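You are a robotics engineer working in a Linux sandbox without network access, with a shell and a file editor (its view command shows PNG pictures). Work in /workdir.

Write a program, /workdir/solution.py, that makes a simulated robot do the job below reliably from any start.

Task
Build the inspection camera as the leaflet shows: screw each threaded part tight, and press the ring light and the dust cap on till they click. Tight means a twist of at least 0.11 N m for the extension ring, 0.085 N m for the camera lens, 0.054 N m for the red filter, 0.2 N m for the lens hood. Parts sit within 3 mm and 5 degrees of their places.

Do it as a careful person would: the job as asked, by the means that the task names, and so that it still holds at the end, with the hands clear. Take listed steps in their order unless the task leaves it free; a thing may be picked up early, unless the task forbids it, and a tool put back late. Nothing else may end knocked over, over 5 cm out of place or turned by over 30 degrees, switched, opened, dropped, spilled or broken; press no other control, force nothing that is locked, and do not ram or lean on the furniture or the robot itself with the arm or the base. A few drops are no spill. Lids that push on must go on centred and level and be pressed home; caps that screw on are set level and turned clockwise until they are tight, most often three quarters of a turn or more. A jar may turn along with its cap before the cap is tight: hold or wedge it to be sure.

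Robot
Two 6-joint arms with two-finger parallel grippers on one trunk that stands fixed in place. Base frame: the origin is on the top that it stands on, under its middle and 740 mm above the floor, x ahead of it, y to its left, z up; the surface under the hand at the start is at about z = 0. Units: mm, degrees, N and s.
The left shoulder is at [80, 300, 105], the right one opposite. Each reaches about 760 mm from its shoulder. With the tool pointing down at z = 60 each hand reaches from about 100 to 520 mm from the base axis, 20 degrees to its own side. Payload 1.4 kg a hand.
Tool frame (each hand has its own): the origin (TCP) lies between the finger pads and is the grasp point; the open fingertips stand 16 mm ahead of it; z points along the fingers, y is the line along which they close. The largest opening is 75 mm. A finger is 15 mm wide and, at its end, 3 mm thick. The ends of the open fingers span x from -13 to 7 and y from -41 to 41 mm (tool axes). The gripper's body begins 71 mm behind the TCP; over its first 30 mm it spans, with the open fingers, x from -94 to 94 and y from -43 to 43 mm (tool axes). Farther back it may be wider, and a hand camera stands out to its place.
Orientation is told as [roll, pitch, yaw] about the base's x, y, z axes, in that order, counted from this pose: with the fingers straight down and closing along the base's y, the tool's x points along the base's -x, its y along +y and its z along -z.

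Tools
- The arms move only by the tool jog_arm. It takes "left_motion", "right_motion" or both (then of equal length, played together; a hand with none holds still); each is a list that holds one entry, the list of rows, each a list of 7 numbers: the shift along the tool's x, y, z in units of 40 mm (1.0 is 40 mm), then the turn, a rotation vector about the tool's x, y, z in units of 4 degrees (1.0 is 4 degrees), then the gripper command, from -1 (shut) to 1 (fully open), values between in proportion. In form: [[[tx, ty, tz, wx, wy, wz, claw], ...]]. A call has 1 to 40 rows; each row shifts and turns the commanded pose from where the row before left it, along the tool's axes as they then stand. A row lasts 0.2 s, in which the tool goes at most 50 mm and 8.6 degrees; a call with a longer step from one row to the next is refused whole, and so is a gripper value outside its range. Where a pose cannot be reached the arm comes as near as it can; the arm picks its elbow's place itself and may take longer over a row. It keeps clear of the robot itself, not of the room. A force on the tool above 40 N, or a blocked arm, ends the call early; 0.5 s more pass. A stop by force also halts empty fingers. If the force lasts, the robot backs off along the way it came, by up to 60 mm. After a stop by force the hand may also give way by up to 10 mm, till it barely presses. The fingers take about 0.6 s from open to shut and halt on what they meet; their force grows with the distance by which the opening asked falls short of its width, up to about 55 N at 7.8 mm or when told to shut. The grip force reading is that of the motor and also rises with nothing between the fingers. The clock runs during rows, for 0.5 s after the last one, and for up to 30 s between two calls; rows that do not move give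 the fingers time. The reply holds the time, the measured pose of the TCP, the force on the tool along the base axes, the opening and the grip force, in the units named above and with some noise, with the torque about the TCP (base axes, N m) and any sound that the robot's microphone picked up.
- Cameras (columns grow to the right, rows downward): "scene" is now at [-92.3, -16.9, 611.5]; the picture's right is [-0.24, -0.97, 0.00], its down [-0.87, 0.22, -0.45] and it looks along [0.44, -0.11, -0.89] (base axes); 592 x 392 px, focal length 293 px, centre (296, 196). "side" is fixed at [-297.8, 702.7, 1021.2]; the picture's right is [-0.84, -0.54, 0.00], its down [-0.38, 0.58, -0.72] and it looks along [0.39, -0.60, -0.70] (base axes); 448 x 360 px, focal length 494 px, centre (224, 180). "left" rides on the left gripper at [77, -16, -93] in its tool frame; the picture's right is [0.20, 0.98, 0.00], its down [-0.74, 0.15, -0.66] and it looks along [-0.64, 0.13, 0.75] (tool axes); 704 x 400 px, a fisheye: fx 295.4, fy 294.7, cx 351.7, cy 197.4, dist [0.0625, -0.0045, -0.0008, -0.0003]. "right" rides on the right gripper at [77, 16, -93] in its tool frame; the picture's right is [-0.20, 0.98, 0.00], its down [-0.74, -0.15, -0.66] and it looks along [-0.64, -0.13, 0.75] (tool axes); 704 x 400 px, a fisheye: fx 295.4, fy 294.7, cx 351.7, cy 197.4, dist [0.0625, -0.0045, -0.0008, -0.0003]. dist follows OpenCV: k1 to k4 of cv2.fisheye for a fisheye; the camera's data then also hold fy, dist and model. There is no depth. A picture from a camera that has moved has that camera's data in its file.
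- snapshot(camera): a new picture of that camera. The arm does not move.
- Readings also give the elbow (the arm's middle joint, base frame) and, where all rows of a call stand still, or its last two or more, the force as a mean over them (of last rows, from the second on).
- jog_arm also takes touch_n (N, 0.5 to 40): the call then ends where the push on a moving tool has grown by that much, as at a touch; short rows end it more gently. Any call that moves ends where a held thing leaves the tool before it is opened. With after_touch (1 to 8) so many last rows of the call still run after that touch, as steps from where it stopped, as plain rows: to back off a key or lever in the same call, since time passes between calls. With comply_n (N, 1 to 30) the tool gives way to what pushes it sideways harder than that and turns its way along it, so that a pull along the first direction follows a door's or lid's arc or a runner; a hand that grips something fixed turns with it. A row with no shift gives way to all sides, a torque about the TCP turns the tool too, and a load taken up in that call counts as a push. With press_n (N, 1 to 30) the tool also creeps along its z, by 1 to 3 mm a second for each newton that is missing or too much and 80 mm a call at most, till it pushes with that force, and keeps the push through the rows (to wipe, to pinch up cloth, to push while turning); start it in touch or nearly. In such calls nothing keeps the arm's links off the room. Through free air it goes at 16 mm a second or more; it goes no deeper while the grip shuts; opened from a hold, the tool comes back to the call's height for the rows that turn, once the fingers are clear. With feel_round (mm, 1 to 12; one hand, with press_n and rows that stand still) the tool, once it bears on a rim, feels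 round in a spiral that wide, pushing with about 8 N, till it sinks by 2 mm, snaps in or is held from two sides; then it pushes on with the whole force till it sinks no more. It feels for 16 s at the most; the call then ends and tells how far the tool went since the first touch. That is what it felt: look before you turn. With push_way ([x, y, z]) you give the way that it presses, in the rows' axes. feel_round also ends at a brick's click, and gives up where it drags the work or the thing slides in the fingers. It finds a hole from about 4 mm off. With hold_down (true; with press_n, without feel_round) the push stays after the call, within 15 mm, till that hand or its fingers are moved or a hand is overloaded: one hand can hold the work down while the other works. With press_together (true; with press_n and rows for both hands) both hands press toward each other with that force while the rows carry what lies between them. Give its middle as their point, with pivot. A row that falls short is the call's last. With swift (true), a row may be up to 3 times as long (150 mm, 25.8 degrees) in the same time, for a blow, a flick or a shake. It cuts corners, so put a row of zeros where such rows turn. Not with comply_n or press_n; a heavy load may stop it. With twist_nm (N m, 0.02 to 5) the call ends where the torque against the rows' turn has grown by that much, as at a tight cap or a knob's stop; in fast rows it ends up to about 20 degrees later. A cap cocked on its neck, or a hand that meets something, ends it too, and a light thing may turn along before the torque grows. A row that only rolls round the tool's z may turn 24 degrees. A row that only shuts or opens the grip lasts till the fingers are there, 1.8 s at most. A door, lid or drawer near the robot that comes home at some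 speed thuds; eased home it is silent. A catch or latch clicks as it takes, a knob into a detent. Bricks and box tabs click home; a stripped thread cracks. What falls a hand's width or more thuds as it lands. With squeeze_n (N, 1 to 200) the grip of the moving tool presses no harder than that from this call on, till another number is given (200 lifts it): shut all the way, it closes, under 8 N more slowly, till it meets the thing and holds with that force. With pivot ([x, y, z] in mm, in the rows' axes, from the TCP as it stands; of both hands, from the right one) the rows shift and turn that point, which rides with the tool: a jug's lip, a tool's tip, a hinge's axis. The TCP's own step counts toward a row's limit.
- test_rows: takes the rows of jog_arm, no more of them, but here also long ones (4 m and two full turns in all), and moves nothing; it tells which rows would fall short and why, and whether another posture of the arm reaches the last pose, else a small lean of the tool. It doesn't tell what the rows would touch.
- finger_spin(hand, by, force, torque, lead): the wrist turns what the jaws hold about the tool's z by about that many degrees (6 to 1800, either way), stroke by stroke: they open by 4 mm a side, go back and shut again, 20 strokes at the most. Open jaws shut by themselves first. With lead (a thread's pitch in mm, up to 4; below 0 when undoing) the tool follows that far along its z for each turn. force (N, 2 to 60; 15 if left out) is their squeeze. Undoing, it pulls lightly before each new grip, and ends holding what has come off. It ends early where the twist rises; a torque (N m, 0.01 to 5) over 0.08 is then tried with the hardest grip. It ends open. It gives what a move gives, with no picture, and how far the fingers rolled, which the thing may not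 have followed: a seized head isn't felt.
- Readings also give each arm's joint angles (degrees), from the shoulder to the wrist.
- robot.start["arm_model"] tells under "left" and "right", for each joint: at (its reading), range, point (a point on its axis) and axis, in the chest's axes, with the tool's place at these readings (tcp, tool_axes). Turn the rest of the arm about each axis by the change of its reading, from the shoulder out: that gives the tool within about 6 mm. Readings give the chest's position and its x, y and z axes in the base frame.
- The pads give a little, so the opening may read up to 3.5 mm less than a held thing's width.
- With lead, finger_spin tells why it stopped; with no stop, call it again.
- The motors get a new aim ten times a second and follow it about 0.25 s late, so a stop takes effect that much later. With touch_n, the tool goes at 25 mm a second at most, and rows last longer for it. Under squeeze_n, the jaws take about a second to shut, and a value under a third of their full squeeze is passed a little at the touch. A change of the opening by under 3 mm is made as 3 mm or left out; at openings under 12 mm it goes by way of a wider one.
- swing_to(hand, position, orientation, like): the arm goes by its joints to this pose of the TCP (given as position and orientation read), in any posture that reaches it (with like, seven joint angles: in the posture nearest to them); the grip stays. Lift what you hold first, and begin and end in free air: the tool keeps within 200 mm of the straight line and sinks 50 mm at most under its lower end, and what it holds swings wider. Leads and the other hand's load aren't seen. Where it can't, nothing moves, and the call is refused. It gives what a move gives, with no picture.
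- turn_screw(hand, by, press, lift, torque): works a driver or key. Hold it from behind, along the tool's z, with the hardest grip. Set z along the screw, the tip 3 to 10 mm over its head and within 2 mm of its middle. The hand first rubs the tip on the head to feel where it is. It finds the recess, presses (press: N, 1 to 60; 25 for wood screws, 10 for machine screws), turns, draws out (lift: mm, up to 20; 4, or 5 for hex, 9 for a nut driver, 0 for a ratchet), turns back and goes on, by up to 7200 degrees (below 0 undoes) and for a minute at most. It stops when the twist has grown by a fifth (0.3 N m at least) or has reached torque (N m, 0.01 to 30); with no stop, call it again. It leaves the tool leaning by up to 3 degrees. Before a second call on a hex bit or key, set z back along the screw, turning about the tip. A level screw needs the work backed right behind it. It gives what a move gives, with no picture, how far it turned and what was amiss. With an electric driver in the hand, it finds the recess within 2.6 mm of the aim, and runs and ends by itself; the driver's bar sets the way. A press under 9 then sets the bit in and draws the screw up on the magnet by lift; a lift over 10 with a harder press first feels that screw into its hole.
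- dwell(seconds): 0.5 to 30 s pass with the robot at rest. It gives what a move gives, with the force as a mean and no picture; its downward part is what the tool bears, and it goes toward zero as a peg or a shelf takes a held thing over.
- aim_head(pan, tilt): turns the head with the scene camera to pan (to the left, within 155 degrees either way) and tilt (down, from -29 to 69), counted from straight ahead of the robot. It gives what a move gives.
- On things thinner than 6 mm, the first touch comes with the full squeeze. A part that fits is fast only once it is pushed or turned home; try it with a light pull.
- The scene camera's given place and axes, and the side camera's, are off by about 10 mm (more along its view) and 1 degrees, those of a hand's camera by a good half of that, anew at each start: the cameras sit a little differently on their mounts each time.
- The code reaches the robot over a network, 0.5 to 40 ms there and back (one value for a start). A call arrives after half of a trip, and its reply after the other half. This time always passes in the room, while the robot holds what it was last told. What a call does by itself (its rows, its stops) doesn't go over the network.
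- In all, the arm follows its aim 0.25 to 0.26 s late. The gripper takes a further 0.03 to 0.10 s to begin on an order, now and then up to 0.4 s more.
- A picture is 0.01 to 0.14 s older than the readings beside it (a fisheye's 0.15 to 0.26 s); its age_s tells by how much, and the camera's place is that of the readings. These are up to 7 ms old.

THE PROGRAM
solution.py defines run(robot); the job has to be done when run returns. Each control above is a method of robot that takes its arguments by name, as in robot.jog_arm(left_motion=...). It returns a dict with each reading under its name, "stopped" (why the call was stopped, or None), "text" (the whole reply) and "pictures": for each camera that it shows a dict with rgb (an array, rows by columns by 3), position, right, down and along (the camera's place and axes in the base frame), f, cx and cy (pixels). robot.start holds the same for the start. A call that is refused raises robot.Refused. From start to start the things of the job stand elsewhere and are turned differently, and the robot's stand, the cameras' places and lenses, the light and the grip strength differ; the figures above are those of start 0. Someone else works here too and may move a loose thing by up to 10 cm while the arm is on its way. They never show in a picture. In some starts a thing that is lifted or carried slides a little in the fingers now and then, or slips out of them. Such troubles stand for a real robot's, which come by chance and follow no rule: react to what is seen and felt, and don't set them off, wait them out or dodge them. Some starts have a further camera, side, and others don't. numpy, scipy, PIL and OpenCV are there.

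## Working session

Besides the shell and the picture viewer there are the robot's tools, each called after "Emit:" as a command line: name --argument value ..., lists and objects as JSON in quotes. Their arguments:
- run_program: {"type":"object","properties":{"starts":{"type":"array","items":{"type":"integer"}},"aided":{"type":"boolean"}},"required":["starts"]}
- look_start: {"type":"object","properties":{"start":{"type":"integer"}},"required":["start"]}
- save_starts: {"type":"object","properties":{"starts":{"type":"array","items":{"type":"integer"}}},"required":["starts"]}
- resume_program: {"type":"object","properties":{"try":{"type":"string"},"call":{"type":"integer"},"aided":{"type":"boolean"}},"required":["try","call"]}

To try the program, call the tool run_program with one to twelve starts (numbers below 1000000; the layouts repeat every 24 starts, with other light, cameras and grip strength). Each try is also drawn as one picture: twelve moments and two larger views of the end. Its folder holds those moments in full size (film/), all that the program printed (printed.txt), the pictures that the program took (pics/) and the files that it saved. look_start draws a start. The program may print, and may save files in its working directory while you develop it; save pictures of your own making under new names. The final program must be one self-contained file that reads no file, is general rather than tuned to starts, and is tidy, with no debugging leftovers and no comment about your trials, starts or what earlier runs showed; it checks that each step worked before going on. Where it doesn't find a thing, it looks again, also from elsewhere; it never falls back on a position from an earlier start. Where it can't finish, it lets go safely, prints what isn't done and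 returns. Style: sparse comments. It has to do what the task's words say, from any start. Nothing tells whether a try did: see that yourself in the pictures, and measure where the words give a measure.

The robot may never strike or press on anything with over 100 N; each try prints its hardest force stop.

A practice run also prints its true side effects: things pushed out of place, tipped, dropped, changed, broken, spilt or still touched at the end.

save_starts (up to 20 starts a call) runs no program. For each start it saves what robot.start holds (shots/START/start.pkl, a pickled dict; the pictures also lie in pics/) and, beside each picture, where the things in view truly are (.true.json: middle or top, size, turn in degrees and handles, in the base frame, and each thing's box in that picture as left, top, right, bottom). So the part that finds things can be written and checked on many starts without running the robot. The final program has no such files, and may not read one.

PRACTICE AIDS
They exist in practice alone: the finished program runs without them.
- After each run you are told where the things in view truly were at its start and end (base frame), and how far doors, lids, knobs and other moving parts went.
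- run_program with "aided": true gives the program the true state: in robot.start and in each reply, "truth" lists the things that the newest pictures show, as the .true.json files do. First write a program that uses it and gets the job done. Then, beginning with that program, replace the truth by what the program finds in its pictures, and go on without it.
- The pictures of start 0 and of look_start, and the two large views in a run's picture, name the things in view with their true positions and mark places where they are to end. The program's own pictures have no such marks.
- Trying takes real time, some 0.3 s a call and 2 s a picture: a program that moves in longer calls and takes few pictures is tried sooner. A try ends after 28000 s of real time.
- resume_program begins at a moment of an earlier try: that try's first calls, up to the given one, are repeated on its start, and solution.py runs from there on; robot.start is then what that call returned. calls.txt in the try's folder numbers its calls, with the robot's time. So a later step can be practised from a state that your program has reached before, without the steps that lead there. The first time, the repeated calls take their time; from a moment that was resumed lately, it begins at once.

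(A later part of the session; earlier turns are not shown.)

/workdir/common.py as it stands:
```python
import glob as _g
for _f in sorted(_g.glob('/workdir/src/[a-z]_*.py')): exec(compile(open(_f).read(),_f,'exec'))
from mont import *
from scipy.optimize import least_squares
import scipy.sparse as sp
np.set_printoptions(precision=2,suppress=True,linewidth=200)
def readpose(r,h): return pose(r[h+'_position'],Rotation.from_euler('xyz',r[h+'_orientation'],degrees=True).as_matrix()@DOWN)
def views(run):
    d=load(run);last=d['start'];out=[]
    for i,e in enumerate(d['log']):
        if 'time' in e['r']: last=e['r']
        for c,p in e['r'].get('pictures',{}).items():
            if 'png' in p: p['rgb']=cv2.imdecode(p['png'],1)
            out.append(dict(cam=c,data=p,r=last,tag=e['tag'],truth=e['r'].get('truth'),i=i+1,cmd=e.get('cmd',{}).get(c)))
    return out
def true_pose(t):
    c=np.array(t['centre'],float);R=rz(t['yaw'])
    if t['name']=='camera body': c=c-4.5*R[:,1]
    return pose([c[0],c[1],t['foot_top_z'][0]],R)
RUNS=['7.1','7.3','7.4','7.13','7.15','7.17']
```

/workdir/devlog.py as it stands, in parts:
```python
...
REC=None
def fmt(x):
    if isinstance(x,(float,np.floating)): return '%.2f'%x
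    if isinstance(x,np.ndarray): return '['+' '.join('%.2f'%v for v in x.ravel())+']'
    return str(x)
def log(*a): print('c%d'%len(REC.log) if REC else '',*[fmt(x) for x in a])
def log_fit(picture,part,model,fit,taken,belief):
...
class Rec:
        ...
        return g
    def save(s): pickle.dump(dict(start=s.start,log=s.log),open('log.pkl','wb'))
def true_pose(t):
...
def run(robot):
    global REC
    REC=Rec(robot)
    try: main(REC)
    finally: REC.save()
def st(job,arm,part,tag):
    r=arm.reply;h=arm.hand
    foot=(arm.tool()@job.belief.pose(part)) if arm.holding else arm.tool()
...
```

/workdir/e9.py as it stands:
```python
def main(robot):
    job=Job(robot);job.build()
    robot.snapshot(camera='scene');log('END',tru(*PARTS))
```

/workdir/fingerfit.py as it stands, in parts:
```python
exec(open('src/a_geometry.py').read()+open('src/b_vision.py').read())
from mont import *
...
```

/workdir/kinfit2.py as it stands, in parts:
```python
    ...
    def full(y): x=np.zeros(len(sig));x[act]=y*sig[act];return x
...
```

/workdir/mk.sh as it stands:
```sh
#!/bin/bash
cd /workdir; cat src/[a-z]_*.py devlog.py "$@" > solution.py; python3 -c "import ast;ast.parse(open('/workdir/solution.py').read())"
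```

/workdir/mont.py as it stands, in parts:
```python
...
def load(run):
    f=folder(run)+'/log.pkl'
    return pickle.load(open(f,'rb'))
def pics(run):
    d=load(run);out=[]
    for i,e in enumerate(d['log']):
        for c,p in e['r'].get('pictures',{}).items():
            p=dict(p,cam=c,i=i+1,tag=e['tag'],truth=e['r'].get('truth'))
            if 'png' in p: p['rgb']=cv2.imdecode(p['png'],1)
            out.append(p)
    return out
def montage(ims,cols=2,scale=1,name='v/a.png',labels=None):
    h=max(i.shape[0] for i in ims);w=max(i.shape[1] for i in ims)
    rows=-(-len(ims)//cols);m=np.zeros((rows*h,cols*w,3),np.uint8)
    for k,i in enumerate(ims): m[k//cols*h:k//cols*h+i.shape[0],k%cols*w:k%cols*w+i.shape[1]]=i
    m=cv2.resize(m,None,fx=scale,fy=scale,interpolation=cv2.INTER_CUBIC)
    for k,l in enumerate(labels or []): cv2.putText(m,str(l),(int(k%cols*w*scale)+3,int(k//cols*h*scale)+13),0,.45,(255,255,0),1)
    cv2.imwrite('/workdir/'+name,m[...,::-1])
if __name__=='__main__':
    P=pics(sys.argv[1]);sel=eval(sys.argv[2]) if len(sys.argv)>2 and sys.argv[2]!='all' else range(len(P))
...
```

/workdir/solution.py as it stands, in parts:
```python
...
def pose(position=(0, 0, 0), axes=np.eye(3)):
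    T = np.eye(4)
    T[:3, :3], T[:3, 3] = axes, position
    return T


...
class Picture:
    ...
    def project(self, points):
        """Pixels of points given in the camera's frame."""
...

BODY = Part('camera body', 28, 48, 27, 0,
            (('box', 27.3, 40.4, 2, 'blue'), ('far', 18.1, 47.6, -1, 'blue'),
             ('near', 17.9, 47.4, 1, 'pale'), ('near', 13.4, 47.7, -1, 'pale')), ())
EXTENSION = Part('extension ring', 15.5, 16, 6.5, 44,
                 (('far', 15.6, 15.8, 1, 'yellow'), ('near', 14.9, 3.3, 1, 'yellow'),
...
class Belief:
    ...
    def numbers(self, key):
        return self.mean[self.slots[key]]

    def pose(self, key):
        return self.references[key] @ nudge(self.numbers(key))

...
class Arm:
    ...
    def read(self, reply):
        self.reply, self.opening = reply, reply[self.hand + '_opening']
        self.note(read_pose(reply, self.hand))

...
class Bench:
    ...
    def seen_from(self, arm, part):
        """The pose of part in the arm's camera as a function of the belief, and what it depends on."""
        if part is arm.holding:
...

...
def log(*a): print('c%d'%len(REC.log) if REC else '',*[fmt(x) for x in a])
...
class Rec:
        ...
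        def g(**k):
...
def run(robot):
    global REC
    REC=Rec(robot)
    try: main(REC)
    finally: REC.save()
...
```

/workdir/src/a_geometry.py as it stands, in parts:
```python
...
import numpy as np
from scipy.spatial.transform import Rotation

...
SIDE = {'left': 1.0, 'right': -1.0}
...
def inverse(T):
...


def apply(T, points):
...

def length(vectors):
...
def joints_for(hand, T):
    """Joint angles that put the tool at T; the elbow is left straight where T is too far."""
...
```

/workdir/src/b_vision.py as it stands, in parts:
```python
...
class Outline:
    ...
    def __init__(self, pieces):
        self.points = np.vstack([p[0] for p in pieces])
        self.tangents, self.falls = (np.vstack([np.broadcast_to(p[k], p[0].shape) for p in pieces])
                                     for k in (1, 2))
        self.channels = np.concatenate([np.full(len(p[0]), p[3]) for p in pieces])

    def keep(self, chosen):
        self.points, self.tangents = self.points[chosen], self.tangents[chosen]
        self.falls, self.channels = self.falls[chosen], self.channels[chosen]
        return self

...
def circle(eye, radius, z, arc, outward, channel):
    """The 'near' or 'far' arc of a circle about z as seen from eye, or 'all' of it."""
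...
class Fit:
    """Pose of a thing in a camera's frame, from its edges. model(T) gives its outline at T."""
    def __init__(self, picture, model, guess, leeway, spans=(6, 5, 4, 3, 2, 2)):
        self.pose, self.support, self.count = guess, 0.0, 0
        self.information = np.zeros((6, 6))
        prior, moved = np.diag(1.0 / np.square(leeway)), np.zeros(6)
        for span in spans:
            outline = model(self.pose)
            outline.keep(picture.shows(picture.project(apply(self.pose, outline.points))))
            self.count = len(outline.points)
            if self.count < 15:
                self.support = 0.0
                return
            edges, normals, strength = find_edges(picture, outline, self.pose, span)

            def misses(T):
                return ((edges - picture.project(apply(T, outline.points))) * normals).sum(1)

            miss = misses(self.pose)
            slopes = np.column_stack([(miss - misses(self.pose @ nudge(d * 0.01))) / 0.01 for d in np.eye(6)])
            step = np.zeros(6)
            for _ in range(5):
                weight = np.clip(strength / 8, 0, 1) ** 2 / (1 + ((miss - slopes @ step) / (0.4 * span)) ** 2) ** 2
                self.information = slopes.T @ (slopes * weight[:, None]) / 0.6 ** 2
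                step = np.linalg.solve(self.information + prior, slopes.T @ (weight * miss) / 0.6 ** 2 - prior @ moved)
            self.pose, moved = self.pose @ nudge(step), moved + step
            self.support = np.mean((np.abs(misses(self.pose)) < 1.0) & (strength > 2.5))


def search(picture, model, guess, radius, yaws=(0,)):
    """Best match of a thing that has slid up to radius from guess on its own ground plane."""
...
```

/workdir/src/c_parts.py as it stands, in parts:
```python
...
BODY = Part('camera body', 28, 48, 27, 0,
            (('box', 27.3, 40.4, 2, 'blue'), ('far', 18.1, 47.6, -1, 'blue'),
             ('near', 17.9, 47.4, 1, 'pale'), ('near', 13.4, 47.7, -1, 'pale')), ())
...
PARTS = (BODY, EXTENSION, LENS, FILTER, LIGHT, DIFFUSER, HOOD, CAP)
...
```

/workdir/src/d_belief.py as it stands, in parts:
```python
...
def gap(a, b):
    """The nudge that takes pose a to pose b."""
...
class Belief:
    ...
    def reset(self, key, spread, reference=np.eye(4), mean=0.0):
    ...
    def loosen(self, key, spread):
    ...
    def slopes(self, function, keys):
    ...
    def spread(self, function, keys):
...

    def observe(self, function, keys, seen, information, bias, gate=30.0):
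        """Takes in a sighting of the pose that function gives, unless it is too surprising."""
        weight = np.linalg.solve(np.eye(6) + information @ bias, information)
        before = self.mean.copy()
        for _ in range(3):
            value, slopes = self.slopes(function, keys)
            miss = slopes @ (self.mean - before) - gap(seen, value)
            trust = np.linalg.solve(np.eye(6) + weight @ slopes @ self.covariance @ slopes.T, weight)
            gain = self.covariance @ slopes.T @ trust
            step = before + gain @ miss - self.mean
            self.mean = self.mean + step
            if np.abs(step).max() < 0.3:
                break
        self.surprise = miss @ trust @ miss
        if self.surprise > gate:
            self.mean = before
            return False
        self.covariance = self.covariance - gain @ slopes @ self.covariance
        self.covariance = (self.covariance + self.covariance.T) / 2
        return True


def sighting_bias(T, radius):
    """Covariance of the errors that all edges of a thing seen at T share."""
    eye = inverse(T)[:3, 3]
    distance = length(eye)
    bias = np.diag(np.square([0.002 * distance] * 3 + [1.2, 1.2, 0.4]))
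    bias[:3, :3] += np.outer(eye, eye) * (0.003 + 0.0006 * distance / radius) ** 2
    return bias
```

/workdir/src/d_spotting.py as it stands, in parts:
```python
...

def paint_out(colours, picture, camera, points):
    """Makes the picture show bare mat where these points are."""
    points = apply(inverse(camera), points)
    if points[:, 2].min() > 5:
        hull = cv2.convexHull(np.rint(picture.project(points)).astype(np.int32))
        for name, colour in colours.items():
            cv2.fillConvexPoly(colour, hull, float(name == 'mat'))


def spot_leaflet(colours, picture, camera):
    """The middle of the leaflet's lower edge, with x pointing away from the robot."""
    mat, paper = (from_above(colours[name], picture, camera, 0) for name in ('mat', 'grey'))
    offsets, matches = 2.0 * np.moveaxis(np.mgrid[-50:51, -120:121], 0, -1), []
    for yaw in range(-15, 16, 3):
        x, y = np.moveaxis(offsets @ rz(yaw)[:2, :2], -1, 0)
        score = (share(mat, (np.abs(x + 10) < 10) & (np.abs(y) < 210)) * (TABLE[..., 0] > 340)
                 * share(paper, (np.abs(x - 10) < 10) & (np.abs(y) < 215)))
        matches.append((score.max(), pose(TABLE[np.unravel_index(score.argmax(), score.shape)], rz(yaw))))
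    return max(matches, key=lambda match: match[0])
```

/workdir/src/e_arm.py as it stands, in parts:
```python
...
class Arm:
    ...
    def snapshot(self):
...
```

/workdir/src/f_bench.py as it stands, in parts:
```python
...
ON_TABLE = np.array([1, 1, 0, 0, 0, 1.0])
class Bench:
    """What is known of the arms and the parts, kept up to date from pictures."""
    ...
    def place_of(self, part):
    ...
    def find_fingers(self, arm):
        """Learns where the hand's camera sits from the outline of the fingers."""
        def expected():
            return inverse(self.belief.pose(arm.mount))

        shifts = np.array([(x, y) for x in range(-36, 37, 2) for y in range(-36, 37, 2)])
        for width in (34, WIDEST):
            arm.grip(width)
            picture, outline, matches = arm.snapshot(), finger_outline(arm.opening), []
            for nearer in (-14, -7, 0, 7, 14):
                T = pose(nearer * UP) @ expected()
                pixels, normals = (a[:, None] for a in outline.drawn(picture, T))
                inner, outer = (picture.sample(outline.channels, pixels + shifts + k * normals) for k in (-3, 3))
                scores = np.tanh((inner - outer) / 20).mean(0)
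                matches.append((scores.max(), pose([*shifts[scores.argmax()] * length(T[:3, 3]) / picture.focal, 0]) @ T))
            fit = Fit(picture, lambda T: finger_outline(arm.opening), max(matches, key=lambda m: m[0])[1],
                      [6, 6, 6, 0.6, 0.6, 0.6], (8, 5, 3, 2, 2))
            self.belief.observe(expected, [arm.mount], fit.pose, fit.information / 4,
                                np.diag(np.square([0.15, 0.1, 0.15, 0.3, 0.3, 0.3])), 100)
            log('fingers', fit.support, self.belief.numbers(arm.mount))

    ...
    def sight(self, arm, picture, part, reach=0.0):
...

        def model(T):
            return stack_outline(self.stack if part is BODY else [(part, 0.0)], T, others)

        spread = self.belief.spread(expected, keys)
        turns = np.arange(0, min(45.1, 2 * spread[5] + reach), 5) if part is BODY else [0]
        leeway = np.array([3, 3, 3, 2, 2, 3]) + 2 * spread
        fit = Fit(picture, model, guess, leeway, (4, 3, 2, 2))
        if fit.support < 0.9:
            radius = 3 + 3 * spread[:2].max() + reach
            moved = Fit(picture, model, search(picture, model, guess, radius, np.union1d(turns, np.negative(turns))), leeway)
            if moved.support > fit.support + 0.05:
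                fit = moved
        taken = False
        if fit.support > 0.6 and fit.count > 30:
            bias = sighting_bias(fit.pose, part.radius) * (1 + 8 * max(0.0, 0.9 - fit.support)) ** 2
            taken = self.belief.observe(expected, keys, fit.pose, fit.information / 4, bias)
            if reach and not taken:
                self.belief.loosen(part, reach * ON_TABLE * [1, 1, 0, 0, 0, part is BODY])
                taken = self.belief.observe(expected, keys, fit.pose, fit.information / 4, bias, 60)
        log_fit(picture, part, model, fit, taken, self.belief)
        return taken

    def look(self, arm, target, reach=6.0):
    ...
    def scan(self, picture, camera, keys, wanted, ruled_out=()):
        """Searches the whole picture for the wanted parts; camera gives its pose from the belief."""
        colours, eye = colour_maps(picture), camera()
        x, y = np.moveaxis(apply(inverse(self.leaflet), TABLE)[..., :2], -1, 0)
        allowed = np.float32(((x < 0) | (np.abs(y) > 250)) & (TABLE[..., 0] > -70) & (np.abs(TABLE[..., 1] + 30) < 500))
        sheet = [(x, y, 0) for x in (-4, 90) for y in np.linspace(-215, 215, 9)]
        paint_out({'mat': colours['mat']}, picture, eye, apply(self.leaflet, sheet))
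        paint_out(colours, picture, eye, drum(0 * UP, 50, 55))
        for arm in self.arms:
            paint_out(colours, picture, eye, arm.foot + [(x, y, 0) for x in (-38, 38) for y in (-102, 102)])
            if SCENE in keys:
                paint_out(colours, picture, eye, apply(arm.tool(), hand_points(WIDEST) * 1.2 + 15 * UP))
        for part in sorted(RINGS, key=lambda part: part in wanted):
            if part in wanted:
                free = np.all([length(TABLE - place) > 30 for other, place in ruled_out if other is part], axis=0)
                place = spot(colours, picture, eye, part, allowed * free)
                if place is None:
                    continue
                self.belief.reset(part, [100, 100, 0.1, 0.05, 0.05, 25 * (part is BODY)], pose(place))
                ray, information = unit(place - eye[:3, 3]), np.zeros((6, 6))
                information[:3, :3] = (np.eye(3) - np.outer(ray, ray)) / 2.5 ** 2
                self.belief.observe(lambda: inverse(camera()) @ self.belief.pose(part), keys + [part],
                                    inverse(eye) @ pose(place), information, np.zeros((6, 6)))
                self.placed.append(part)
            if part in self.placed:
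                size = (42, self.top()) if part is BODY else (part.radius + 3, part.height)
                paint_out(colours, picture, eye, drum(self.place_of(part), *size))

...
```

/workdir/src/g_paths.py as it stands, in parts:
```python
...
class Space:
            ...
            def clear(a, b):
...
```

View /workdir/v/a.png

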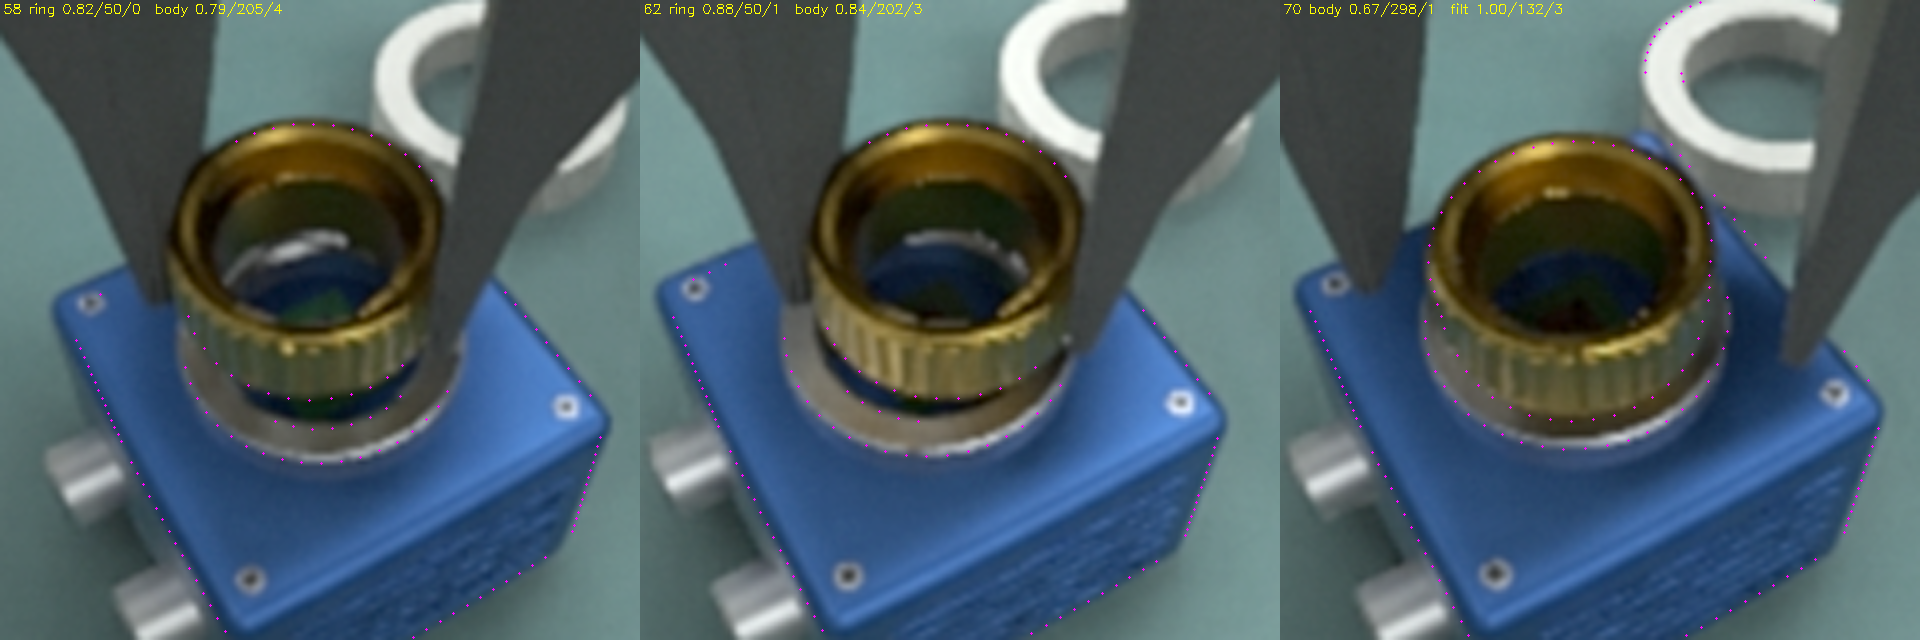

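```bash
cd /workdir; cat mont.py | head -30; cat > replay.py <<'E'
# replays a run's log through that run's own solution.py; hook(g, call_no) is called before each call
import sys,glob,pickle,cv2,numpy as np,os
def folder(run):
    a=run.split('.');return sorted(glob.glob('/workdir/runs/%03d_start%s'%(int(a[0]),a[1] if len(a)>1 else '*')))[0]
class Done(BaseException): pass
class Fake:
    class Refused(Exception): pass
    def __init__(s,d,upto,hook): s.d=d;s.start=d['start'];s.i=0;s.upto=upto;s.hook=hook
    def __getattr__(s,n):
        def f(**k):
            if s.hook: s.hook(s.i)
            if s.i>=min(s.upto,len(s.d['log'])): raise Done
            e=s.d['log'][s.i];s.i+=1
            if e['call']!=n: print('DIVERGED at',s.i,e['call'],n);raise Done
            if not e['r']: raise s.Refused('refused')
            r=dict(e['r']);r['pictures']={c:{**p,'rgb':cv2.imdecode(p['png'],1)} for c,p in r['pictures'].items()}
            return r
        return f
def replay(run,upto=10**9,hook=None,patch=None,quiet=True,current=False):
    F=folder(run);d=pickle.load(open(F+'/log.pkl','rb'));g={'__name__':'sol'}
    import types;m=types.ModuleType('sol');sys.modules['sol']=m;g=m.__dict__
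    src='/workdir/solution.py' if current else F+'/solution.py'
    exec(compile(open(src).read(),src,'exec'),g)
    if quiet: g['log']=lambda *a:None
    init=g['Job'].__init__
    def keep(self,*a): g['JOB']=self;init(self,*a)
    g['Job'].__init__=keep;g['Rec'].save=lambda s:None
    if patch: patch(g)
    try: g['run'](Fake(d,upto,(lambda i:hook(g,i)) if hook else None))
    except Done: pass
    return g
E
cat > t1.py <<'E'
from replay import *
def patch(g):
    def lf(picture,part,model,fit,taken,belief):
        job=g['JOB'];arm=job.active;c=len(g['REC'].log)
        if c<54 or part.name not in('camera body','extension ring'): return
        ex=job.seen_from(arm,part)[0]()
        top=g['pose']([0,0,48 if part.name=='camera body' else 8])
        print(c,part.name,'gap fit->belief',g['gap'](fit.pose,ex),'px',picture.project((ex@top)[:3,3])-picture.project((fit.pose@top)[:3,3]),'pose',belief.pose(part)[:3,3],belief.numbers(part),belief.surprise)
    g['log_fit']=lf
replay('12.4',64,patch=patch)
E
export OMP_NUM_THREADS=1; time python3 t1.py
```

```text
import sys,pickle,glob,cv2,numpy as np
def folder(run):
    a,_,b=str(run).partition('.')
    return sorted(glob.glob(f'/workdir/runs/{int(a):03d}_'+(f'start{b}' if b else '*')))[0]
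def load(run):
    f=folder(run)+'/log.pkl'
    return pickle.load(open(f,'rb'))
def pics(run):
    d=load(run);out=[]
    for i,e in enumerate(d['log']):
        for c,p in e['r'].get('pictures',{}).items():
            p=dict(p,cam=c,i=i+1,tag=e['tag'],truth=e['r'].get('truth'))
            if 'png' in p: p['rgb']=cv2.imdecode(p['png'],1)
            out.append(p)
    return out
def montage(ims,cols=2,scale=1,name='v/a.png',labels=None):
    h=max(i.shape[0] for i in ims);w=max(i.shape[1] for i in ims)
    rows=-(-len(ims)//cols);m=np.zeros((rows*h,cols*w,3),np.uint8)
    for k,i in enumerate(ims): m[k//cols*h:k//cols*h+i.shape[0],k%cols*w:k%cols*w+i.shape[1]]=i
    m=cv2.resize(m,None,fx=scale,fy=scale,interpolation=cv2.INTER_CUBIC)
    for k,l in enumerate(labels or []): cv2.putText(m,str(l),(int(k%cols*w*scale)+3,int(k//cols*h*scale)+13),0,.45,(255,255,0),1)
    cv2.imwrite('/workdir/'+name,m[...,::-1])
if __name__=='__main__':
    P=pics(sys.argv[1]);sel=eval(sys.argv[2]) if len(sys.argv)>2 and sys.argv[2]!='all' else range(len(P))
    cols=int(sys.argv[3]) if len(sys.argv)>3 else 2;sc=float(sys.argv[4]) if len(sys.argv)>4 else 1
    crop=eval('np.s_['+sys.argv[5]+']') if len(sys.argv)>5 else np.s_[:,:]
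    sel=[k for k in sel if k<len(P)]
    print(len(P))
    montage([P[k]['rgb'][crop] for k in sel],cols,sc,labels=[f"{k} c{P[k]['i']} {P[k]['cam']} {P[k]['tag']}" for k in sel])
56 extension ring gap fit->belief [-0.77 -0.43  0.88 -0.4  -0.61 -0.02] px [-0.41 -0.43] pose [-0.77  0.1  23.25] [ 0.79  0.1  -0.02 -0.01  0.19  0.  ] 2.447187646372016
56 camera body gap fit->belief [ 1.02  1.93  3.44 -0.34 -3.46  0.02] px [-4.68  1.63] pose [192.86 -35.09   0.01] [-9.38  5.45  0.01  0.    0.    0.22] 15.315206186921154
58 extension ring gap fit->belief [-1.36 -0.15  1.52 -2.31  2.15  0.02] px [0.75 0.02] pose [-0.69  0.07 23.17] [ 0.72  0.07  0.07 -0.01 -0.09  0.  ] 0.46726803654571775
58 camera body gap fit->belief [ 0.5   0.76  2.46 -0.75 -3.41  0.04] px [-5.06  2.63] pose [193.85 -35.44   0.  ] [-10.41   5.63   0.     0.     0.     0.17] 3.6012999343639835
62 extension ring gap fit->belief [-0.15 -0.09  0.22  1.74 -0.55 -0.03] px [-0.59 -0.2 ] pose [-0.71  0.11 23.19] [ 0.74  0.11  0.05 -0.02 -0.09  0.  ] 0.6014142712973105
62 camera body gap fit->belief [-0.21  0.68  0.74 -0.03 -1.89 -0.19] px [-3.81  1.29] pose [193.77 -35.3    0.  ] [-10.3    5.5    0.     0.     0.01   0.13] 2.9824228144795266
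real	0m8.085s
user	0m8.004s
sys	0m0.418s
```

```bash
cd /workdir; cat > t1.py <<'E'
from replay import *
def patch(g):
    def lf(picture,part,model,fit,taken,belief):
        job=g['JOB'];arm=job.active;c=len(g['REC'].log)
        ex=job.seen_from(arm,part)[0]()
        if arm.hand=='left' and (fit.count>30): print(c,part.name[-6:],'%.2f'%fit.support,fit.count,taken,'rot',g['gap'](fit.pose,ex)[3:5],'%.0f'%belief.surprise,belief.numbers(arm.offsets)[3:],belief.numbers(arm.base)[:3])
    g['log_fit']=lf
def hook(g,i):
    if i==12: print([(p.name,g['JOB'].place_of(p)[:2].round()) for p in g['JOB'].placed])
replay('12.4',58,patch=patch,hook=hook)
E
export OMP_NUM_THREADS=1; python3 t1.py; python3 mont.py 12.4 "[4]" 1 2
```

```text
[('camera body', array([222., -88.])), ('extension ring', array([328., 180.])), ('dust cap', array([282., 102.])), ('red filter', array([118.,  76.])), ('diffuser ring', array([264.,   8.])), ('lens hood', array([ 328., -234.])), ('ring light', array([456., -40.])), ('camera lens', array([334., -94.]))]
40 n ring 0.96 95 True rot [-10.44  20.38] 36 [ 4.98  0.05 -0.  ] [12.47 -1.08  1.09]
40 st cap 1.00 135 True rot [-2.38 -3.68] 18 [1.47 1.38 1.36] [6.02 0.26 0.9 ]
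42 n ring 0.79 95 True rot [15.32 10.44] 30 [2.44 2.57 1.98] [ 7.43 -2.55  1.53]
42 st cap 1.00 117 True rot [-2.85 -2.26] 18 [0.56 2.19 1.43] [ 0.11 -0.05  2.09]
44 n ring 0.84 96 True rot [-2.78  4.51] 7 [0.66 2.33 2.67] [-0.6   0.24  2.21]
46 n ring 0.88 95 True rot [-3.02 -1.  ] 1 [0.63 2.35 2.88] [-0.99  0.38  2.06]
46 st cap 1.00 67 True rot [-2.38 -1.5 ] 8 [0.63 2.65 2.49] [-1.09  0.2   2.16]
48 n ring 0.97 95 True rot [ 3.05 -1.48] 13 [-1.57  1.99  1.53] [-4.04  2.69  4.4 ]
48 st cap 1.00 70 True rot [-1.47 -1.34] 11 [-2.16  1.68  1.08] [-4.84  3.66  4.52]
50 n ring 0.97 95 True rot [2.97 0.66] 3 [-2.21  1.69  1.1 ] [-4.93  3.6   4.82]
50 st cap 1.00 79 True rot [-1.45 -1.35] 4 [-2.31  1.63  0.85] [-5.27  3.81  4.38]
56 n ring 0.98 50 True rot [-0.4  -0.61] 2 [-2.28  1.73  0.85] [-5.23  3.65  4.56]
56 a body 0.82 212 True rot [-0.34 -3.46] 15 [-2.83  1.63  2.28] [-9.8   5.92  4.68]
56 filter 1.00 132 True rot [0.13 0.19] 3 [-2.81  1.55  2.03] [-8.67  5.75  4.18]
56 a lens 0.52 121 False rot [  0.36 -11.25] 3 [-2.81  1.55  2.03] [-8.67  5.75  4.18]
58 n ring 0.82 50 True rot [-2.31  2.15] 0 [-2.81  1.56  2.04] [-8.68  5.75  4.19]
58 a body 0.79 205 True rot [-0.75 -3.41] 4 [-2.81  1.59  2.11] [-8.73  5.72  4.26]
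58 filter 1.00 132 True rot [ 0.25 -1.02] 3 [-2.8   1.57  2.07] [-8.59  5.84  3.95]
58 a lens 0.49 121 False rot [ -0.33 -10.81] 3 [-2.8   1.57  2.07] [-8.59  5.84  3.95]
26
```

View /workdir/v/a.png

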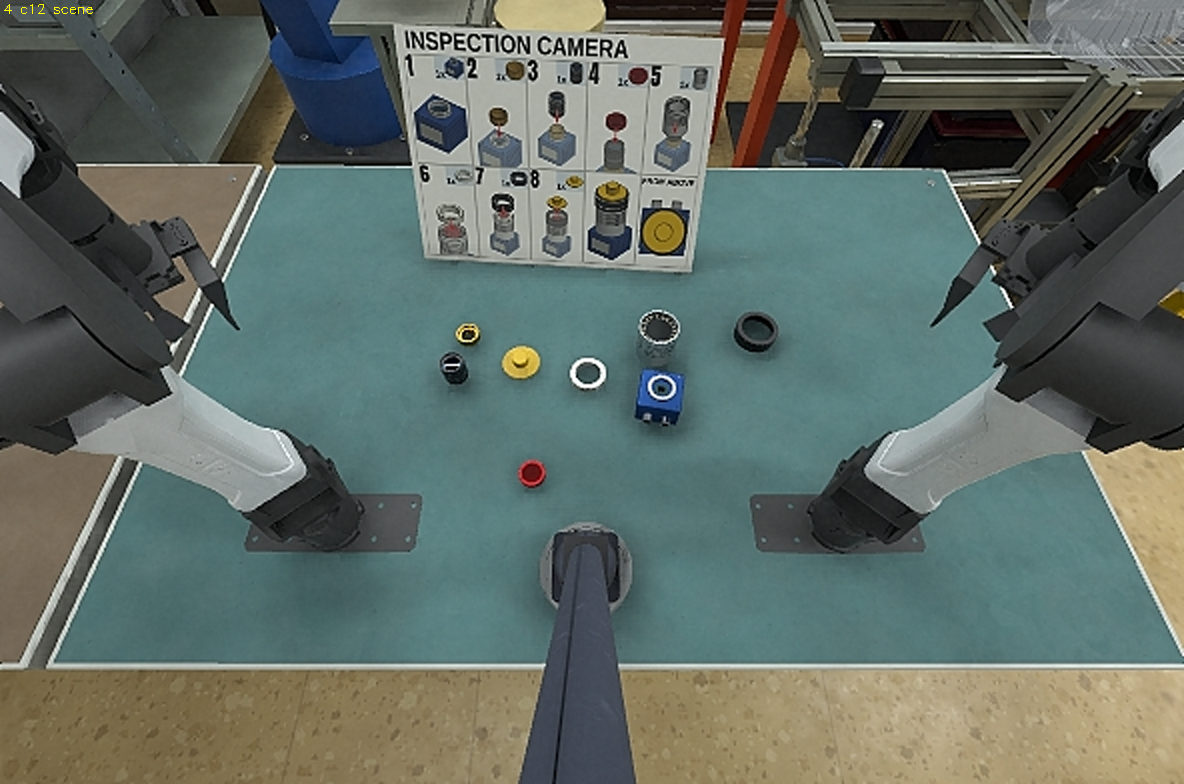

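```bash
cd /workdir; cat > ed.py <<'E'
def sub(f,a,b,n=1):
    f='/workdir/'+f;s=open(f).read()
    assert s.count(a)>=1,('missing',f,a[:70])
    assert n==0 or s.count(a)==n,('count',s.count(a),f,a[:70])
    open(f,'w').write(s.replace(a,b))
def cut(f,a,z,b=''):
    f='/workdir/'+f;s=open(f).read();i=s.index(a);j=s.index(z,i+1) if z else len(s)
    open(f,'w').write(s[:i]+b+s[j:])
E
cat > p1.py <<'E'
from ed import *
sub('src/b_vision.py',"""        self.channels = np.concatenate([np.full(len(p[0]), p[3]) for p in pieces])
""","""        self.channels = np.concatenate([np.full(len(p[0]), p[3]) for p in pieces])
        self.warps = block_diag(*(np.vander(np.linspace(-0.7, 0.7, len(p[0])), 3) for p in pieces))
""")
sub('src/b_vision.py',"self.falls, self.channels = self.falls[chosen], self.channels[chosen]","self.falls, self.channels, self.warps = self.falls[chosen], self.channels[chosen], self.warps[chosen]")
sub('src/a_geometry.py',"from scipy.spatial","from scipy.linalg import block_diag\nfrom scipy.spatial")
cut('src/b_vision.py',"            step = np.zeros(6)\n","            self.pose, moved =","""            # Whole edges can be off together, by blur and by errors in the part's sizes.
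            shared = np.hstack([outline.warps * np.hypot(0.25, 0.15 * picture.focal[0] / length(self.pose[:3, 3])),
                                0.3 * normals])
            step = np.zeros(6)
            for _ in range(4):
                weight = np.clip(strength / 8, 0, 1) ** 2 / (1 + ((miss - slopes @ step) / (0.5 * span)) ** 2) ** 2
                weight = weight[:, None] / 0.7 ** 2
                absorbed = np.linalg.solve(np.eye(shared.shape[1]) + shared.T @ (weight * shared), shared.T @ (weight * slopes))
                gain = (weight * (slopes - shared @ absorbed)).T
                self.information = gain @ slopes
                step = np.linalg.solve(self.information + prior, gain @ miss - prior @ moved)
""")
cut('src/d_belief.py',"\n\ndef sighting_bias",None,"\n")
sub('src/d_belief.py',"information, bias, gate=30.0","information, gate=30.0")
sub('src/d_belief.py',"        weight = np.linalg.solve(np.eye(6) + information @ bias, information)\n","")
sub('src/d_belief.py',"np.eye(6) + weight @ slopes @ self.covariance @ slopes.T, weight)","np.eye(6) + information @ slopes @ self.covariance @ slopes.T, information)")
sub('src/f_bench.py',"""fit.information / 4,
                                np.diag(np.square([0.15, 0.1, 0.15, 0.3, 0.3, 0.3])), 100)""","fit.information, 100)")
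cut('src/f_bench.py',"            bias = sighting_bias","        log_fit","""            information = fit.information / (1 + 5 * max(0.0, 0.85 - fit.support)) ** 2
            taken = self.belief.observe(expected, keys, fit.pose, information)
            if reach and not taken:
                self.belief.loosen(part, reach * ON_TABLE * [1, 1, 0, 0, 0, part is BODY])
                taken = self.belief.observe(expected, keys, fit.pose, information, 60)
""")
sub('src/f_bench.py',"information, np.zeros((6, 6)))","information)")
sub('src/f_bench.py',"        if fit.support < 0.9:","        if fit.support < 0.9 and part is not arm.holding:")
sub('src/f_bench.py',"""        sheet = [(x, y, 0) for x in (-4, 90) for y in np.linspace(-215, 215, 9)]
        paint_out({'mat': colours['mat']}, picture, eye, apply(self.leaflet, sheet))""","""        sheet = [(x, y, 0) for x in (-4, 160) for y in np.linspace(-225, 225, 9)]
        paint_out(colours, picture, eye, apply(self.leaflet, sheet), 0.55)""")
cut('src/d_spotting.py',"def paint_out","\n\ndef spot_leaflet",'''def paint_out(colours, picture, camera, points, kept=0.0):
    """Makes the picture show bare mat where these points are."""
    points = apply(inverse(camera), points)
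    if points[:, 2].min() > 5:
        hull = cv2.convexHull(np.rint(picture.project(points)).astype(np.int32))
        covered = cv2.fillConvexPoly(np.zeros_like(picture.usable), hull, 1) > 0
        for name, colour in colours.items():
            colour[covered] = 1 if name == 'mat' else kept * colour[covered]
''')
sub('devlog.py',"def log(*a): print('c%d'%len(REC.log) if REC else '',*[fmt(x) for x in a])","LINES=[]\ndef log(*a): LINES.append(' '.join(['c%d'%len(REC.log) if REC else '']+[fmt(x) for x in a]))")
sub('devlog.py',"    def save(s): pickle","    def save(s): open('dev.txt','w').write('\\n'.join(LINES)+'\\n');pickle")
sub('devlog.py',"    try: main(REC)\n","    try: main(REC)\n    except Exception:\n        import traceback;log('CRASH',traceback.format_exc());print('CRASH')\n")
E
python3 p1.py; ./mk.sh e9.py; cat > t1.py <<'E'
from replay import *
def patch(g):
    def lf(picture,part,model,fit,taken,belief):
        job=g['JOB'];arm=job.active;c=len(g['REC'].log)
        ex=job.seen_from(arm,part)[0]()
        if (fit.count>30): print(c,part.name[-6:],'%.2f'%fit.support,fit.count,taken,'rot',g['gap'](fit.pose,ex)[3:5],'%.0f'%belief.surprise,belief.numbers(arm.offsets)[3:],belief.numbers(arm.base)[:3])
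    g['log_fit']=lf
def hook(g,i):
    if i==12: print([(p.name,g['JOB'].place_of(p)[:2].round()) for p in g['JOB'].placed],[g['JOB'].belief.numbers(a.mount) for a in g['JOB'].arms])
replay('12.4',58,patch=patch,hook=hook,current=True)
E
export OMP_NUM_THREADS=1; python3 t1.py | head -30; cat t_ekf.py
```

```text
[('camera body', array([222., -88.])), ('extension ring', array([328., 180.])), ('dust cap', array([282., 102.])), ('red filter', array([118.,  76.])), ('diffuser ring', array([264.,   8.])), ('lens hood', array([ 328., -234.])), ('ring light', array([306., -90.])), ('camera lens', array([258., 188.]))] [array([-0.4 , -2.43, -2.01,  0.65,  0.03,  0.19]), array([-5.79,  5.86, -3.45, -0.16,  0.34, -0.41])]
14 a body 0.59 332 False rot [4.71 8.43] 0 [0. 0. 0.] [0. 0. 0.]
14 r ring 0.96 164 True rot [0.38 0.17] 3 [-1.75 -3.63 -0.09] [ 0.23  0.07 -1.1 ]
14 s hood 0.50 233 False rot [-0.21  1.49] 3 [-1.75 -3.63 -0.09] [ 0.23  0.07 -1.1 ]
14  light 0.99 123 True rot [-0.33  0.55] 3 [-1.91 -3.97  2.82] [-1.01  0.11 -1.19]
16 a body 0.90 333 True rot [-0.01 -0.13] 1 [-2.11 -3.62  2.99] [-1.56  0.16 -1.3 ]
16 r ring 0.93 183 True rot [-0.11  0.14] 6 [-2.07 -3.57  2.18] [-1.05  0.23 -1.46]
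16  light 0.99 123 True rot [ 0.18 -0.23] 3 [-2.2  -3.58  2.23] [-1.41  0.14 -0.72]
18 a body 0.93 333 True rot [0.19 0.28] 19 [-2.62 -4.59  2.47] [-1.46 -0.64 -1.39]
18 r ring 0.98 185 True rot [-0.43 -0.44] 4 [-2.52 -4.66  2.31] [-1.13 -0.57 -1.58]
18  light 0.93 181 True rot [ 0.35 -0.75] 4 [-2.54 -4.59  2.39] [-1.16 -0.56 -1.71]
20 a body 0.98 332 True rot [0.08 0.26] 6 [-2.52 -4.73  2.17] [-1.26 -0.75 -1.82]
20 st cap 1.00 114 True rot [-0.63 -0.32] 3 [-2.55 -4.71  2.11] [-1.71 -0.77 -1.76]
20 r ring 0.97 184 True rot [-0.48 -0.47] 2 [-2.58 -4.69  2.1 ] [-1.72 -0.77 -1.73]
22 a body 0.96 332 True rot [ 0.03 -0.03] 8 [-2.5  -4.87  2.14] [-1.47 -0.77 -2.3 ]
22 st cap 1.00 112 True rot [-0.63 -0.52] 4 [-2.52 -4.85  2.11] [-1.41 -0.77 -2.28]
22 r ring 0.98 184 True rot [-0.4  -0.23] 2 [-2.57 -4.85  2.08] [-1.41 -0.77 -2.13]
24 a body 0.96 332 True rot [ 0.01 -0.27] 4 [-2.33 -4.93  2.04] [-1.3  -0.76 -3.1 ]
24 st cap 1.00 110 True rot [-1.13 -0.58] 11 [-2.39 -4.93  2.03] [-1.34 -0.77 -2.97]
24 r ring 0.98 184 True rot [-0.24 -0.11] 1 [-2.4  -4.92  2.02] [-1.34 -0.77 -2.93]
DIVERGED at 29 snapshot jog_arm
from common import *
import time,os
ZOOM=float(os.environ.get('ZOOM',0))
PLAY=np.array([0.19,0.06,0.02,0.05,0.1,0.06])
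class A:
    def __init__(s,B,h):
        s.B=B;s.h=h;s.keys=[(h,k) for k in('offsets','play','base','tool','mount','zoom')];B.reset((h,'zoom'),[ZOOM,0,0,0,0,0])
        B.reset((h,'offsets'),[.5,.6,.7,2.5,2.5,2.5],mean=[0,.7,0,0,0,0]);B.reset((h,'play'),PLAY)
        s.foot=pose([60,300*SIDE[h],0])
        B.reset((h,'base'),[9,6,3,.4,.4,.1],s.foot,[0,0,0,0,-.65,0]);B.reset((h,'tool'),[1.2,1.2,1.2,.4,.4,.4],mean=[-1.4,0,-2,.2,-.4,0])
        B.reset((h,'mount'),[4,4,7,.6,.6,.6],nudge(MOUNT[h]))
    def tool(s):
        B,h=s.B,s.h
        return B.pose((h,'base'))@inverse(s.foot)@forward(h,s.q+B.numbers((h,'offsets'))+B.numbers((h,'play')))@B.pose((h,'tool'))
    def cam(s): return s.tool()@s.B.pose((s.h,'mount'))
def shift_search(p,o,T):
    uv,n=o.drawn(p,T);sh=np.array([(x,y) for x in range(-36,37,2) for y in range(-36,37,2)])
    fall=p.sample(o.channels,uv[:,None]+sh-3*n[:,None])-p.sample(o.channels,uv[:,None]+sh+3*n[:,None])
    sc=np.tanh(fall/20).mean(0)
    return sc.max(),pose([*(sh[sc.argmax()]*length(T[:3,3])/295),0])@T
for r in sys.argv[1:] or RUNS:
    V=views(r);ST=load(r)['start'];B=Belief();AR={h:A(B,h) for h in SIDE};N={p.name:p for p in PARTS};rng=np.random.default_rng(0);last={}
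    E=[];t0=time.time();S=[]
    for v in V:
        for t in v['truth']:
            if t['name'] in N:
                T=true_pose(t)
                if t['name'] not in last or length(last[t['name']][:3,3]-T[:3,3])>3:
                    B.reset(N[t['name']],[8,8,.1,.05,.05,8*(t['name']=='camera body')],T@pose([*rng.normal(0,5,2),0]));last[t['name']]=T
        if v['cam']=='scene': continue
        h=v['cam'];a=AR[h];p=Picture(v['data']);op=v['r'][h+'_opening']
        a.q=joints_for(h,p.given@inverse(Picture(ST['pictures'][h]).given)@readpose(ST,h))
        B.forget((h,'play'),np.ones(6),-PLAY*np.clip((joints_for(h,pose(*v['cmd']))-a.q)/.3,-1,1),PLAY*.6)
        if v['tag']=='fingers':
            fn=lambda:zoomed(inverse(B.pose((h,'mount'))),B.numbers((h,'zoom'))[0]);o=finger_outline(op)
            T=max((shift_search(p,o,pose([0,0,dz])@fn()) for dz in(-14,-7,0,7,14)),key=lambda x:x[0])[1]
            f=Fit(p,lambda T:finger_outline(op),T,[6,6,6,.6,.6,.6],(8,5,3,2,2))
            ok=B.observe(fn,[(h,'mount'),(h,'zoom')],f.pose,f.information/4,np.diag(np.square([.15,.1,.15,.3,.3,.3])),60)
            continue
        mask_fingers(p,B.pose((h,'mount')),op)
        for part in sorted([q for q in PARTS if q in B.slots],key=lambda q:length((inverse(a.tool())@B.pose(q))[:2,3])):
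            fn=lambda:zoomed(inverse(a.cam())@B.pose(part),B.numbers((h,'zoom'))[0]);keys=a.keys+[part];T=fn()
            if length(T[:3,3])>300 or not p.shows(p.project(T[:3,3])): continue
            bl=[(q,inverse(a.cam())@B.pose(q)) for q in PARTS if q is not part and q in B.slots and length(B.pose(q)[:2,3]-B.pose(part)[:2,3])<130]
            m=lambda T:stack_outline([(part,0)],T,bl)
            s=B.spread(fn,keys)
            f=Fit(p,m,search(p,m,T,3+3*s[:2].max()),np.array([6,6,6,2,2,2])+2*s)
            if f.support>.6 and f.count>40:
                ok=B.observe(fn,keys,f.pose,f.information/4,sighting_bias(T,part.radius)*(1+8*max(0,.9-f.support))**2);S.append(B.surprise)
                if part.name==v['tag']:
                    g=Fit(p,m,search(p,m,T,3+3*s[:2].max()),[6,6,.01,.01,.01,.01]);E.append(np.r_[gap(T,g.pose)[:2],s[:3]])
    E=np.array(E);print(r,'time %.1f'%(time.time()-t0),'surprise',np.percentile(S,[50,90,99]),(np.array(S)>30).sum(),len(S));print(np.percentile(length(E[length(E[:,2:4])<2][:,:2]),[50,75,90,100]))
    print([(B.numbers((h,'zoom'))[0].round(2),B.covariance.diagonal()[B.slots[h,'zoom']][0]**.5) for h in SIDE]) if ZOOM else 0
```

```bash
cd /workdir; cat > t_ekf.py <<'E'
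from common import *
import time,os,types
def log(*a): pass
FITS=[]
def log_fit(picture,part,model,fit,taken,belief): FITS.append((part,fit,taken,getattr(belief,'surprise',0),model,picture))
for r in sys.argv[1:] or RUNS:
    V=views(r);ST=load(r)['start'];rob=types.SimpleNamespace(start=ST);J=Bench(rob);B=J.belief;AR={a.hand:a for a in J.arms};N={p.name:p for p in PARTS};rng=np.random.default_rng(0);last={}
    E=[];t0=time.time();FITS.clear();fq={h:[] for h in SIDE};miss=[]
    for v in V:
        for t in v['truth']:
            if t['name'] in N:
                T=true_pose(t)
                if t['name'] not in last or length(last[t['name']][:3,3]-T[:3,3])>3:
                    B.reset(N[t['name']],[8,8,.1,.05,.05,8*(t['name']=='camera body')],T@pose([*rng.normal(0,5,2),0]));last[t['name']]=T
                    if N[t['name']] not in J.placed: J.placed.append(N[t['name']])
        if v['cam']=='scene': continue
        h=v['cam'];a=AR[h];a.aim=joints_for(h,pose(*v['cmd']));a.opening=v['r'][h+'_opening']
        if v['tag']=='fingers':
            fq[h].append(v)
            if len(fq[h])==2:
                def snap(camera):
                    w=fq[h].pop(0);a.opening=w['r'][h+'_opening'];return {'pictures':{h:w['data']}}
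                rob.snapshot=snap;a.grip=lambda w:None;J.find_fingers(a)
            continue
        rob.snapshot=lambda camera:{'pictures':{h:v['data']}}
        if v['tag'] not in N: continue
        part=N[v['tag']];a.snapshot();fn,keys=J.seen_from(a,part);T=fn();s=B.spread(fn,keys);n=len(FITS)
        if J.look(a,part):
            _,f,_,_,m,p=[x for x in FITS[n:] if x[0] is part][-1]
            g=Fit(p,m,search(p,m,T,3+3*s[:2].max()),[6,6,.01,.01,.01,5]);h2=Fit(p,m,fn(),[6,6,.01,.01,.01,5]);E.append(np.r_[gap(T,g.pose)[:2],s[:3],gap(fn(),h2.pose)[:2]])
        else: miss.append((v['i'],part.name[-5:],round(FITS[n][1].support,2)))
    S=np.array([f[3] for f in FITS if f[1].support>.6 and f[1].count>30])
    E=np.array(E);print(r,'time %.1f'%(time.time()-t0),'surprise',np.percentile(S,[50,90,99]),(S>30).sum(),len(S),'pred',np.percentile(length(E[length(E[:,2:4])<2][:,:2]),[50,90,100]),'post',np.percentile(length(E[:,5:7]),[50,90,100]),miss)
E
export OMP_NUM_THREADS=1; (python3 t_ekf.py 7.1 7.3 7.4 & python3 t_ekf.py 7.13 7.15 7.17; wait) 2>&1 | tail -20
```

```text
Traceback (most recent call last):
  File "/workdir/t_ekf.py", line 23, in <module>
    rob.snapshot=snap;a.grip=lambda w:None;J.find_fingers(a)
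                                           ~~~~~~~~~~~~~~^^^
  File "/workdir/src/f_bench.py", line 41, in find_fingers
    log('fingers', fit.support, self.belief.numbers(arm.mount))
    ^^^
NameError: name 'log' is not defined
Traceback (most recent call last):
  File "/workdir/t_ekf.py", line 23, in <module>
    rob.snapshot=snap;a.grip=lambda w:None;J.find_fingers(a)
                                           ~~~~~~~~~~~~~~^^^
  File "/workdir/src/f_bench.py", line 41, in find_fingers
    log('fingers', fit.support, self.belief.numbers(arm.mount))
    ^^^
NameError: name 'log' is not defined
```

```bash
cd /workdir; sed -i 's/^for r in sys.argv\[1:\] or RUNS:/import common;common.log=log;common.log_fit=log_fit\n&/' t_ekf.py; export OMP_NUM_THREADS=1; (python3 t_ekf.py 7.1 7.3 7.4 & python3 t_ekf.py 7.13 7.15 7.17; wait) 2>&1 | tail -20
```

```text
7.13 time 10.5 surprise [ 3.    8.61 35.62] 3 117 pred [0.71 2.51 3.87] post [0.1  0.21 0.39] []
7.15 time 9.7 surprise [ 2.85 10.72 25.15] 1 166 pred [0.86 2.21 2.79] post [0.14 0.39 1.09] []
7.17 time 12.5 surprise [ 2.34  7.68 34.41] 2 131 pred [0.59 1.2  1.93] post [0.09 0.27 0.34] [(11, ' body', np.float64(0.42)), (13, ' body', np.float64(0.77)), (20, ' body', np.float64(0.44)), (70, ' body', np.float64(1.0)), (83, ' body', np.float64(0.96))]
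7.1 time 11.6 surprise [  7.18  50.85 129.32] 24 131 pred [0.84 2.06 3.77] post [0.14 0.28 0.36] [(20, ' body', np.float64(0.85)), (23, ' body', np.float64(0.59)), (26, ' body', np.float64(0.98)), (29, ' body', np.float64(0.92))]
7.3 time 10.1 surprise [ 1.65  6.1  12.35] 1 112 pred [0.47 1.11 3.85] post [0.09 0.17 0.26] []
7.4 time 11.9 surprise [ 2.42 10.59 54.32] 3 156 pred [0.64 2.35 4.53] post [0.08 0.2  0.4 ] [(107, ' body', np.float64(0.98))]
```

```bash
cd /workdir; cat >> t_ekf.py <<'E'
    if os.environ.get('SHOW'):
        ims=[];lb=[]
        for part,f,tk,su,m,p in FITS:
            if part is BODY and f.count>30:
                if len(ims)<12 and (not tk or su>20):
                    uv=p.project(apply(f.pose,m(f.pose).points));c=uv.mean(0);z=2
                    im=cv2.warpAffine(p.rgb.astype(np.uint8),np.float32([[z,0,150-z*c[0]],[0,z,150-z*c[1]]]),(300,300),flags=cv2.INTER_CUBIC)
                    for u in uv[::3]: cv2.circle(im,tuple(np.rint((u-c)*z+150).astype(int).tolist()),1,(255,0,255),-1)
                    ims.append(im[::-1,::-1].copy());lb.append('%.2f %.0f'%(f.support,su))
        montage(ims,6,labels=lb)
        print([(f[0].name[-4:],round(f[1].support,2).item(),int(f[3])) for f in FITS[:60] if f[1].support>.6])
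E
export OMP_NUM_THREADS=1; SHOW=1 python3 t_ekf.py 7.1
```

```text
7.1 time 10.2 surprise [  7.18  50.85 129.32] 24 131 pred [0.84 2.06 3.77] post [0.14 0.28 0.36] [(20, ' body', np.float64(0.85)), (23, ' body', np.float64(0.59)), (26, ' body', np.float64(0.98)), (29, ' body', np.float64(0.92))]
[('body', 0.73, 8), ('ring', 0.71, 9), ('ight', 0.97, 91), ('hood', 0.83, 24), ('body', 0.68, 18), ('ring', 0.98, 65), ('ring', 0.91, 33), ('ight', 0.98, 81), ('hood', 0.81, 22), ('body', 0.88, 20), ('ring', 0.94, 35), ('lens', 0.91, 3), ('ight', 1.0, 4), ('body', 0.85, 97), ('ring', 0.93, 17), ('ight', 0.98, 60), ('lens', 0.96, 55), ('ight', 1.0, 42), (' cap', 1.0, 29), ('body', 0.98, 144), ('ring', 0.98, 15), ('ring', 0.98, 9), ('lens', 0.97, 17), ('ight', 0.99, 39), ('body', 0.92, 143), ('ight', 0.98, 80), ('hood', 0.83, 41), ('body', 0.8, 26), (' cap', 1.0, 23), ('ring', 0.8, 5), ('body', 0.96, 63), ('ight', 0.99, 69), ('ring', 0.95, 18), ('body', 0.86, 36), ('ight', 0.9, 50), ('ring', 0.9, 25), ('body', 0.95, 38), ('ight', 0.97, 25), ('lter', 1.0, 0), ('lter', 0.99, 4), ('lter', 1.0, 5), ('ight', 0.91, 12), ('body', 0.92, 30), ('lens', 0.97, 7), ('lter', 0.99, 7), (' cap', 1.0, 17), ('ight', 0.92, 14), ('body', 0.92, 71), ('lens', 0.97, 3), ('lter', 1.0, 5), (' cap', 1.0, 5), ('ight', 0.97, 8), ('body', 0.77, 9), ('ring', 1.0, 1), (' cap', 1.0, 13), (' cap', 1.0, 7), ('body', 0.95, 32), ('lens', 0.98, 7)]
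```

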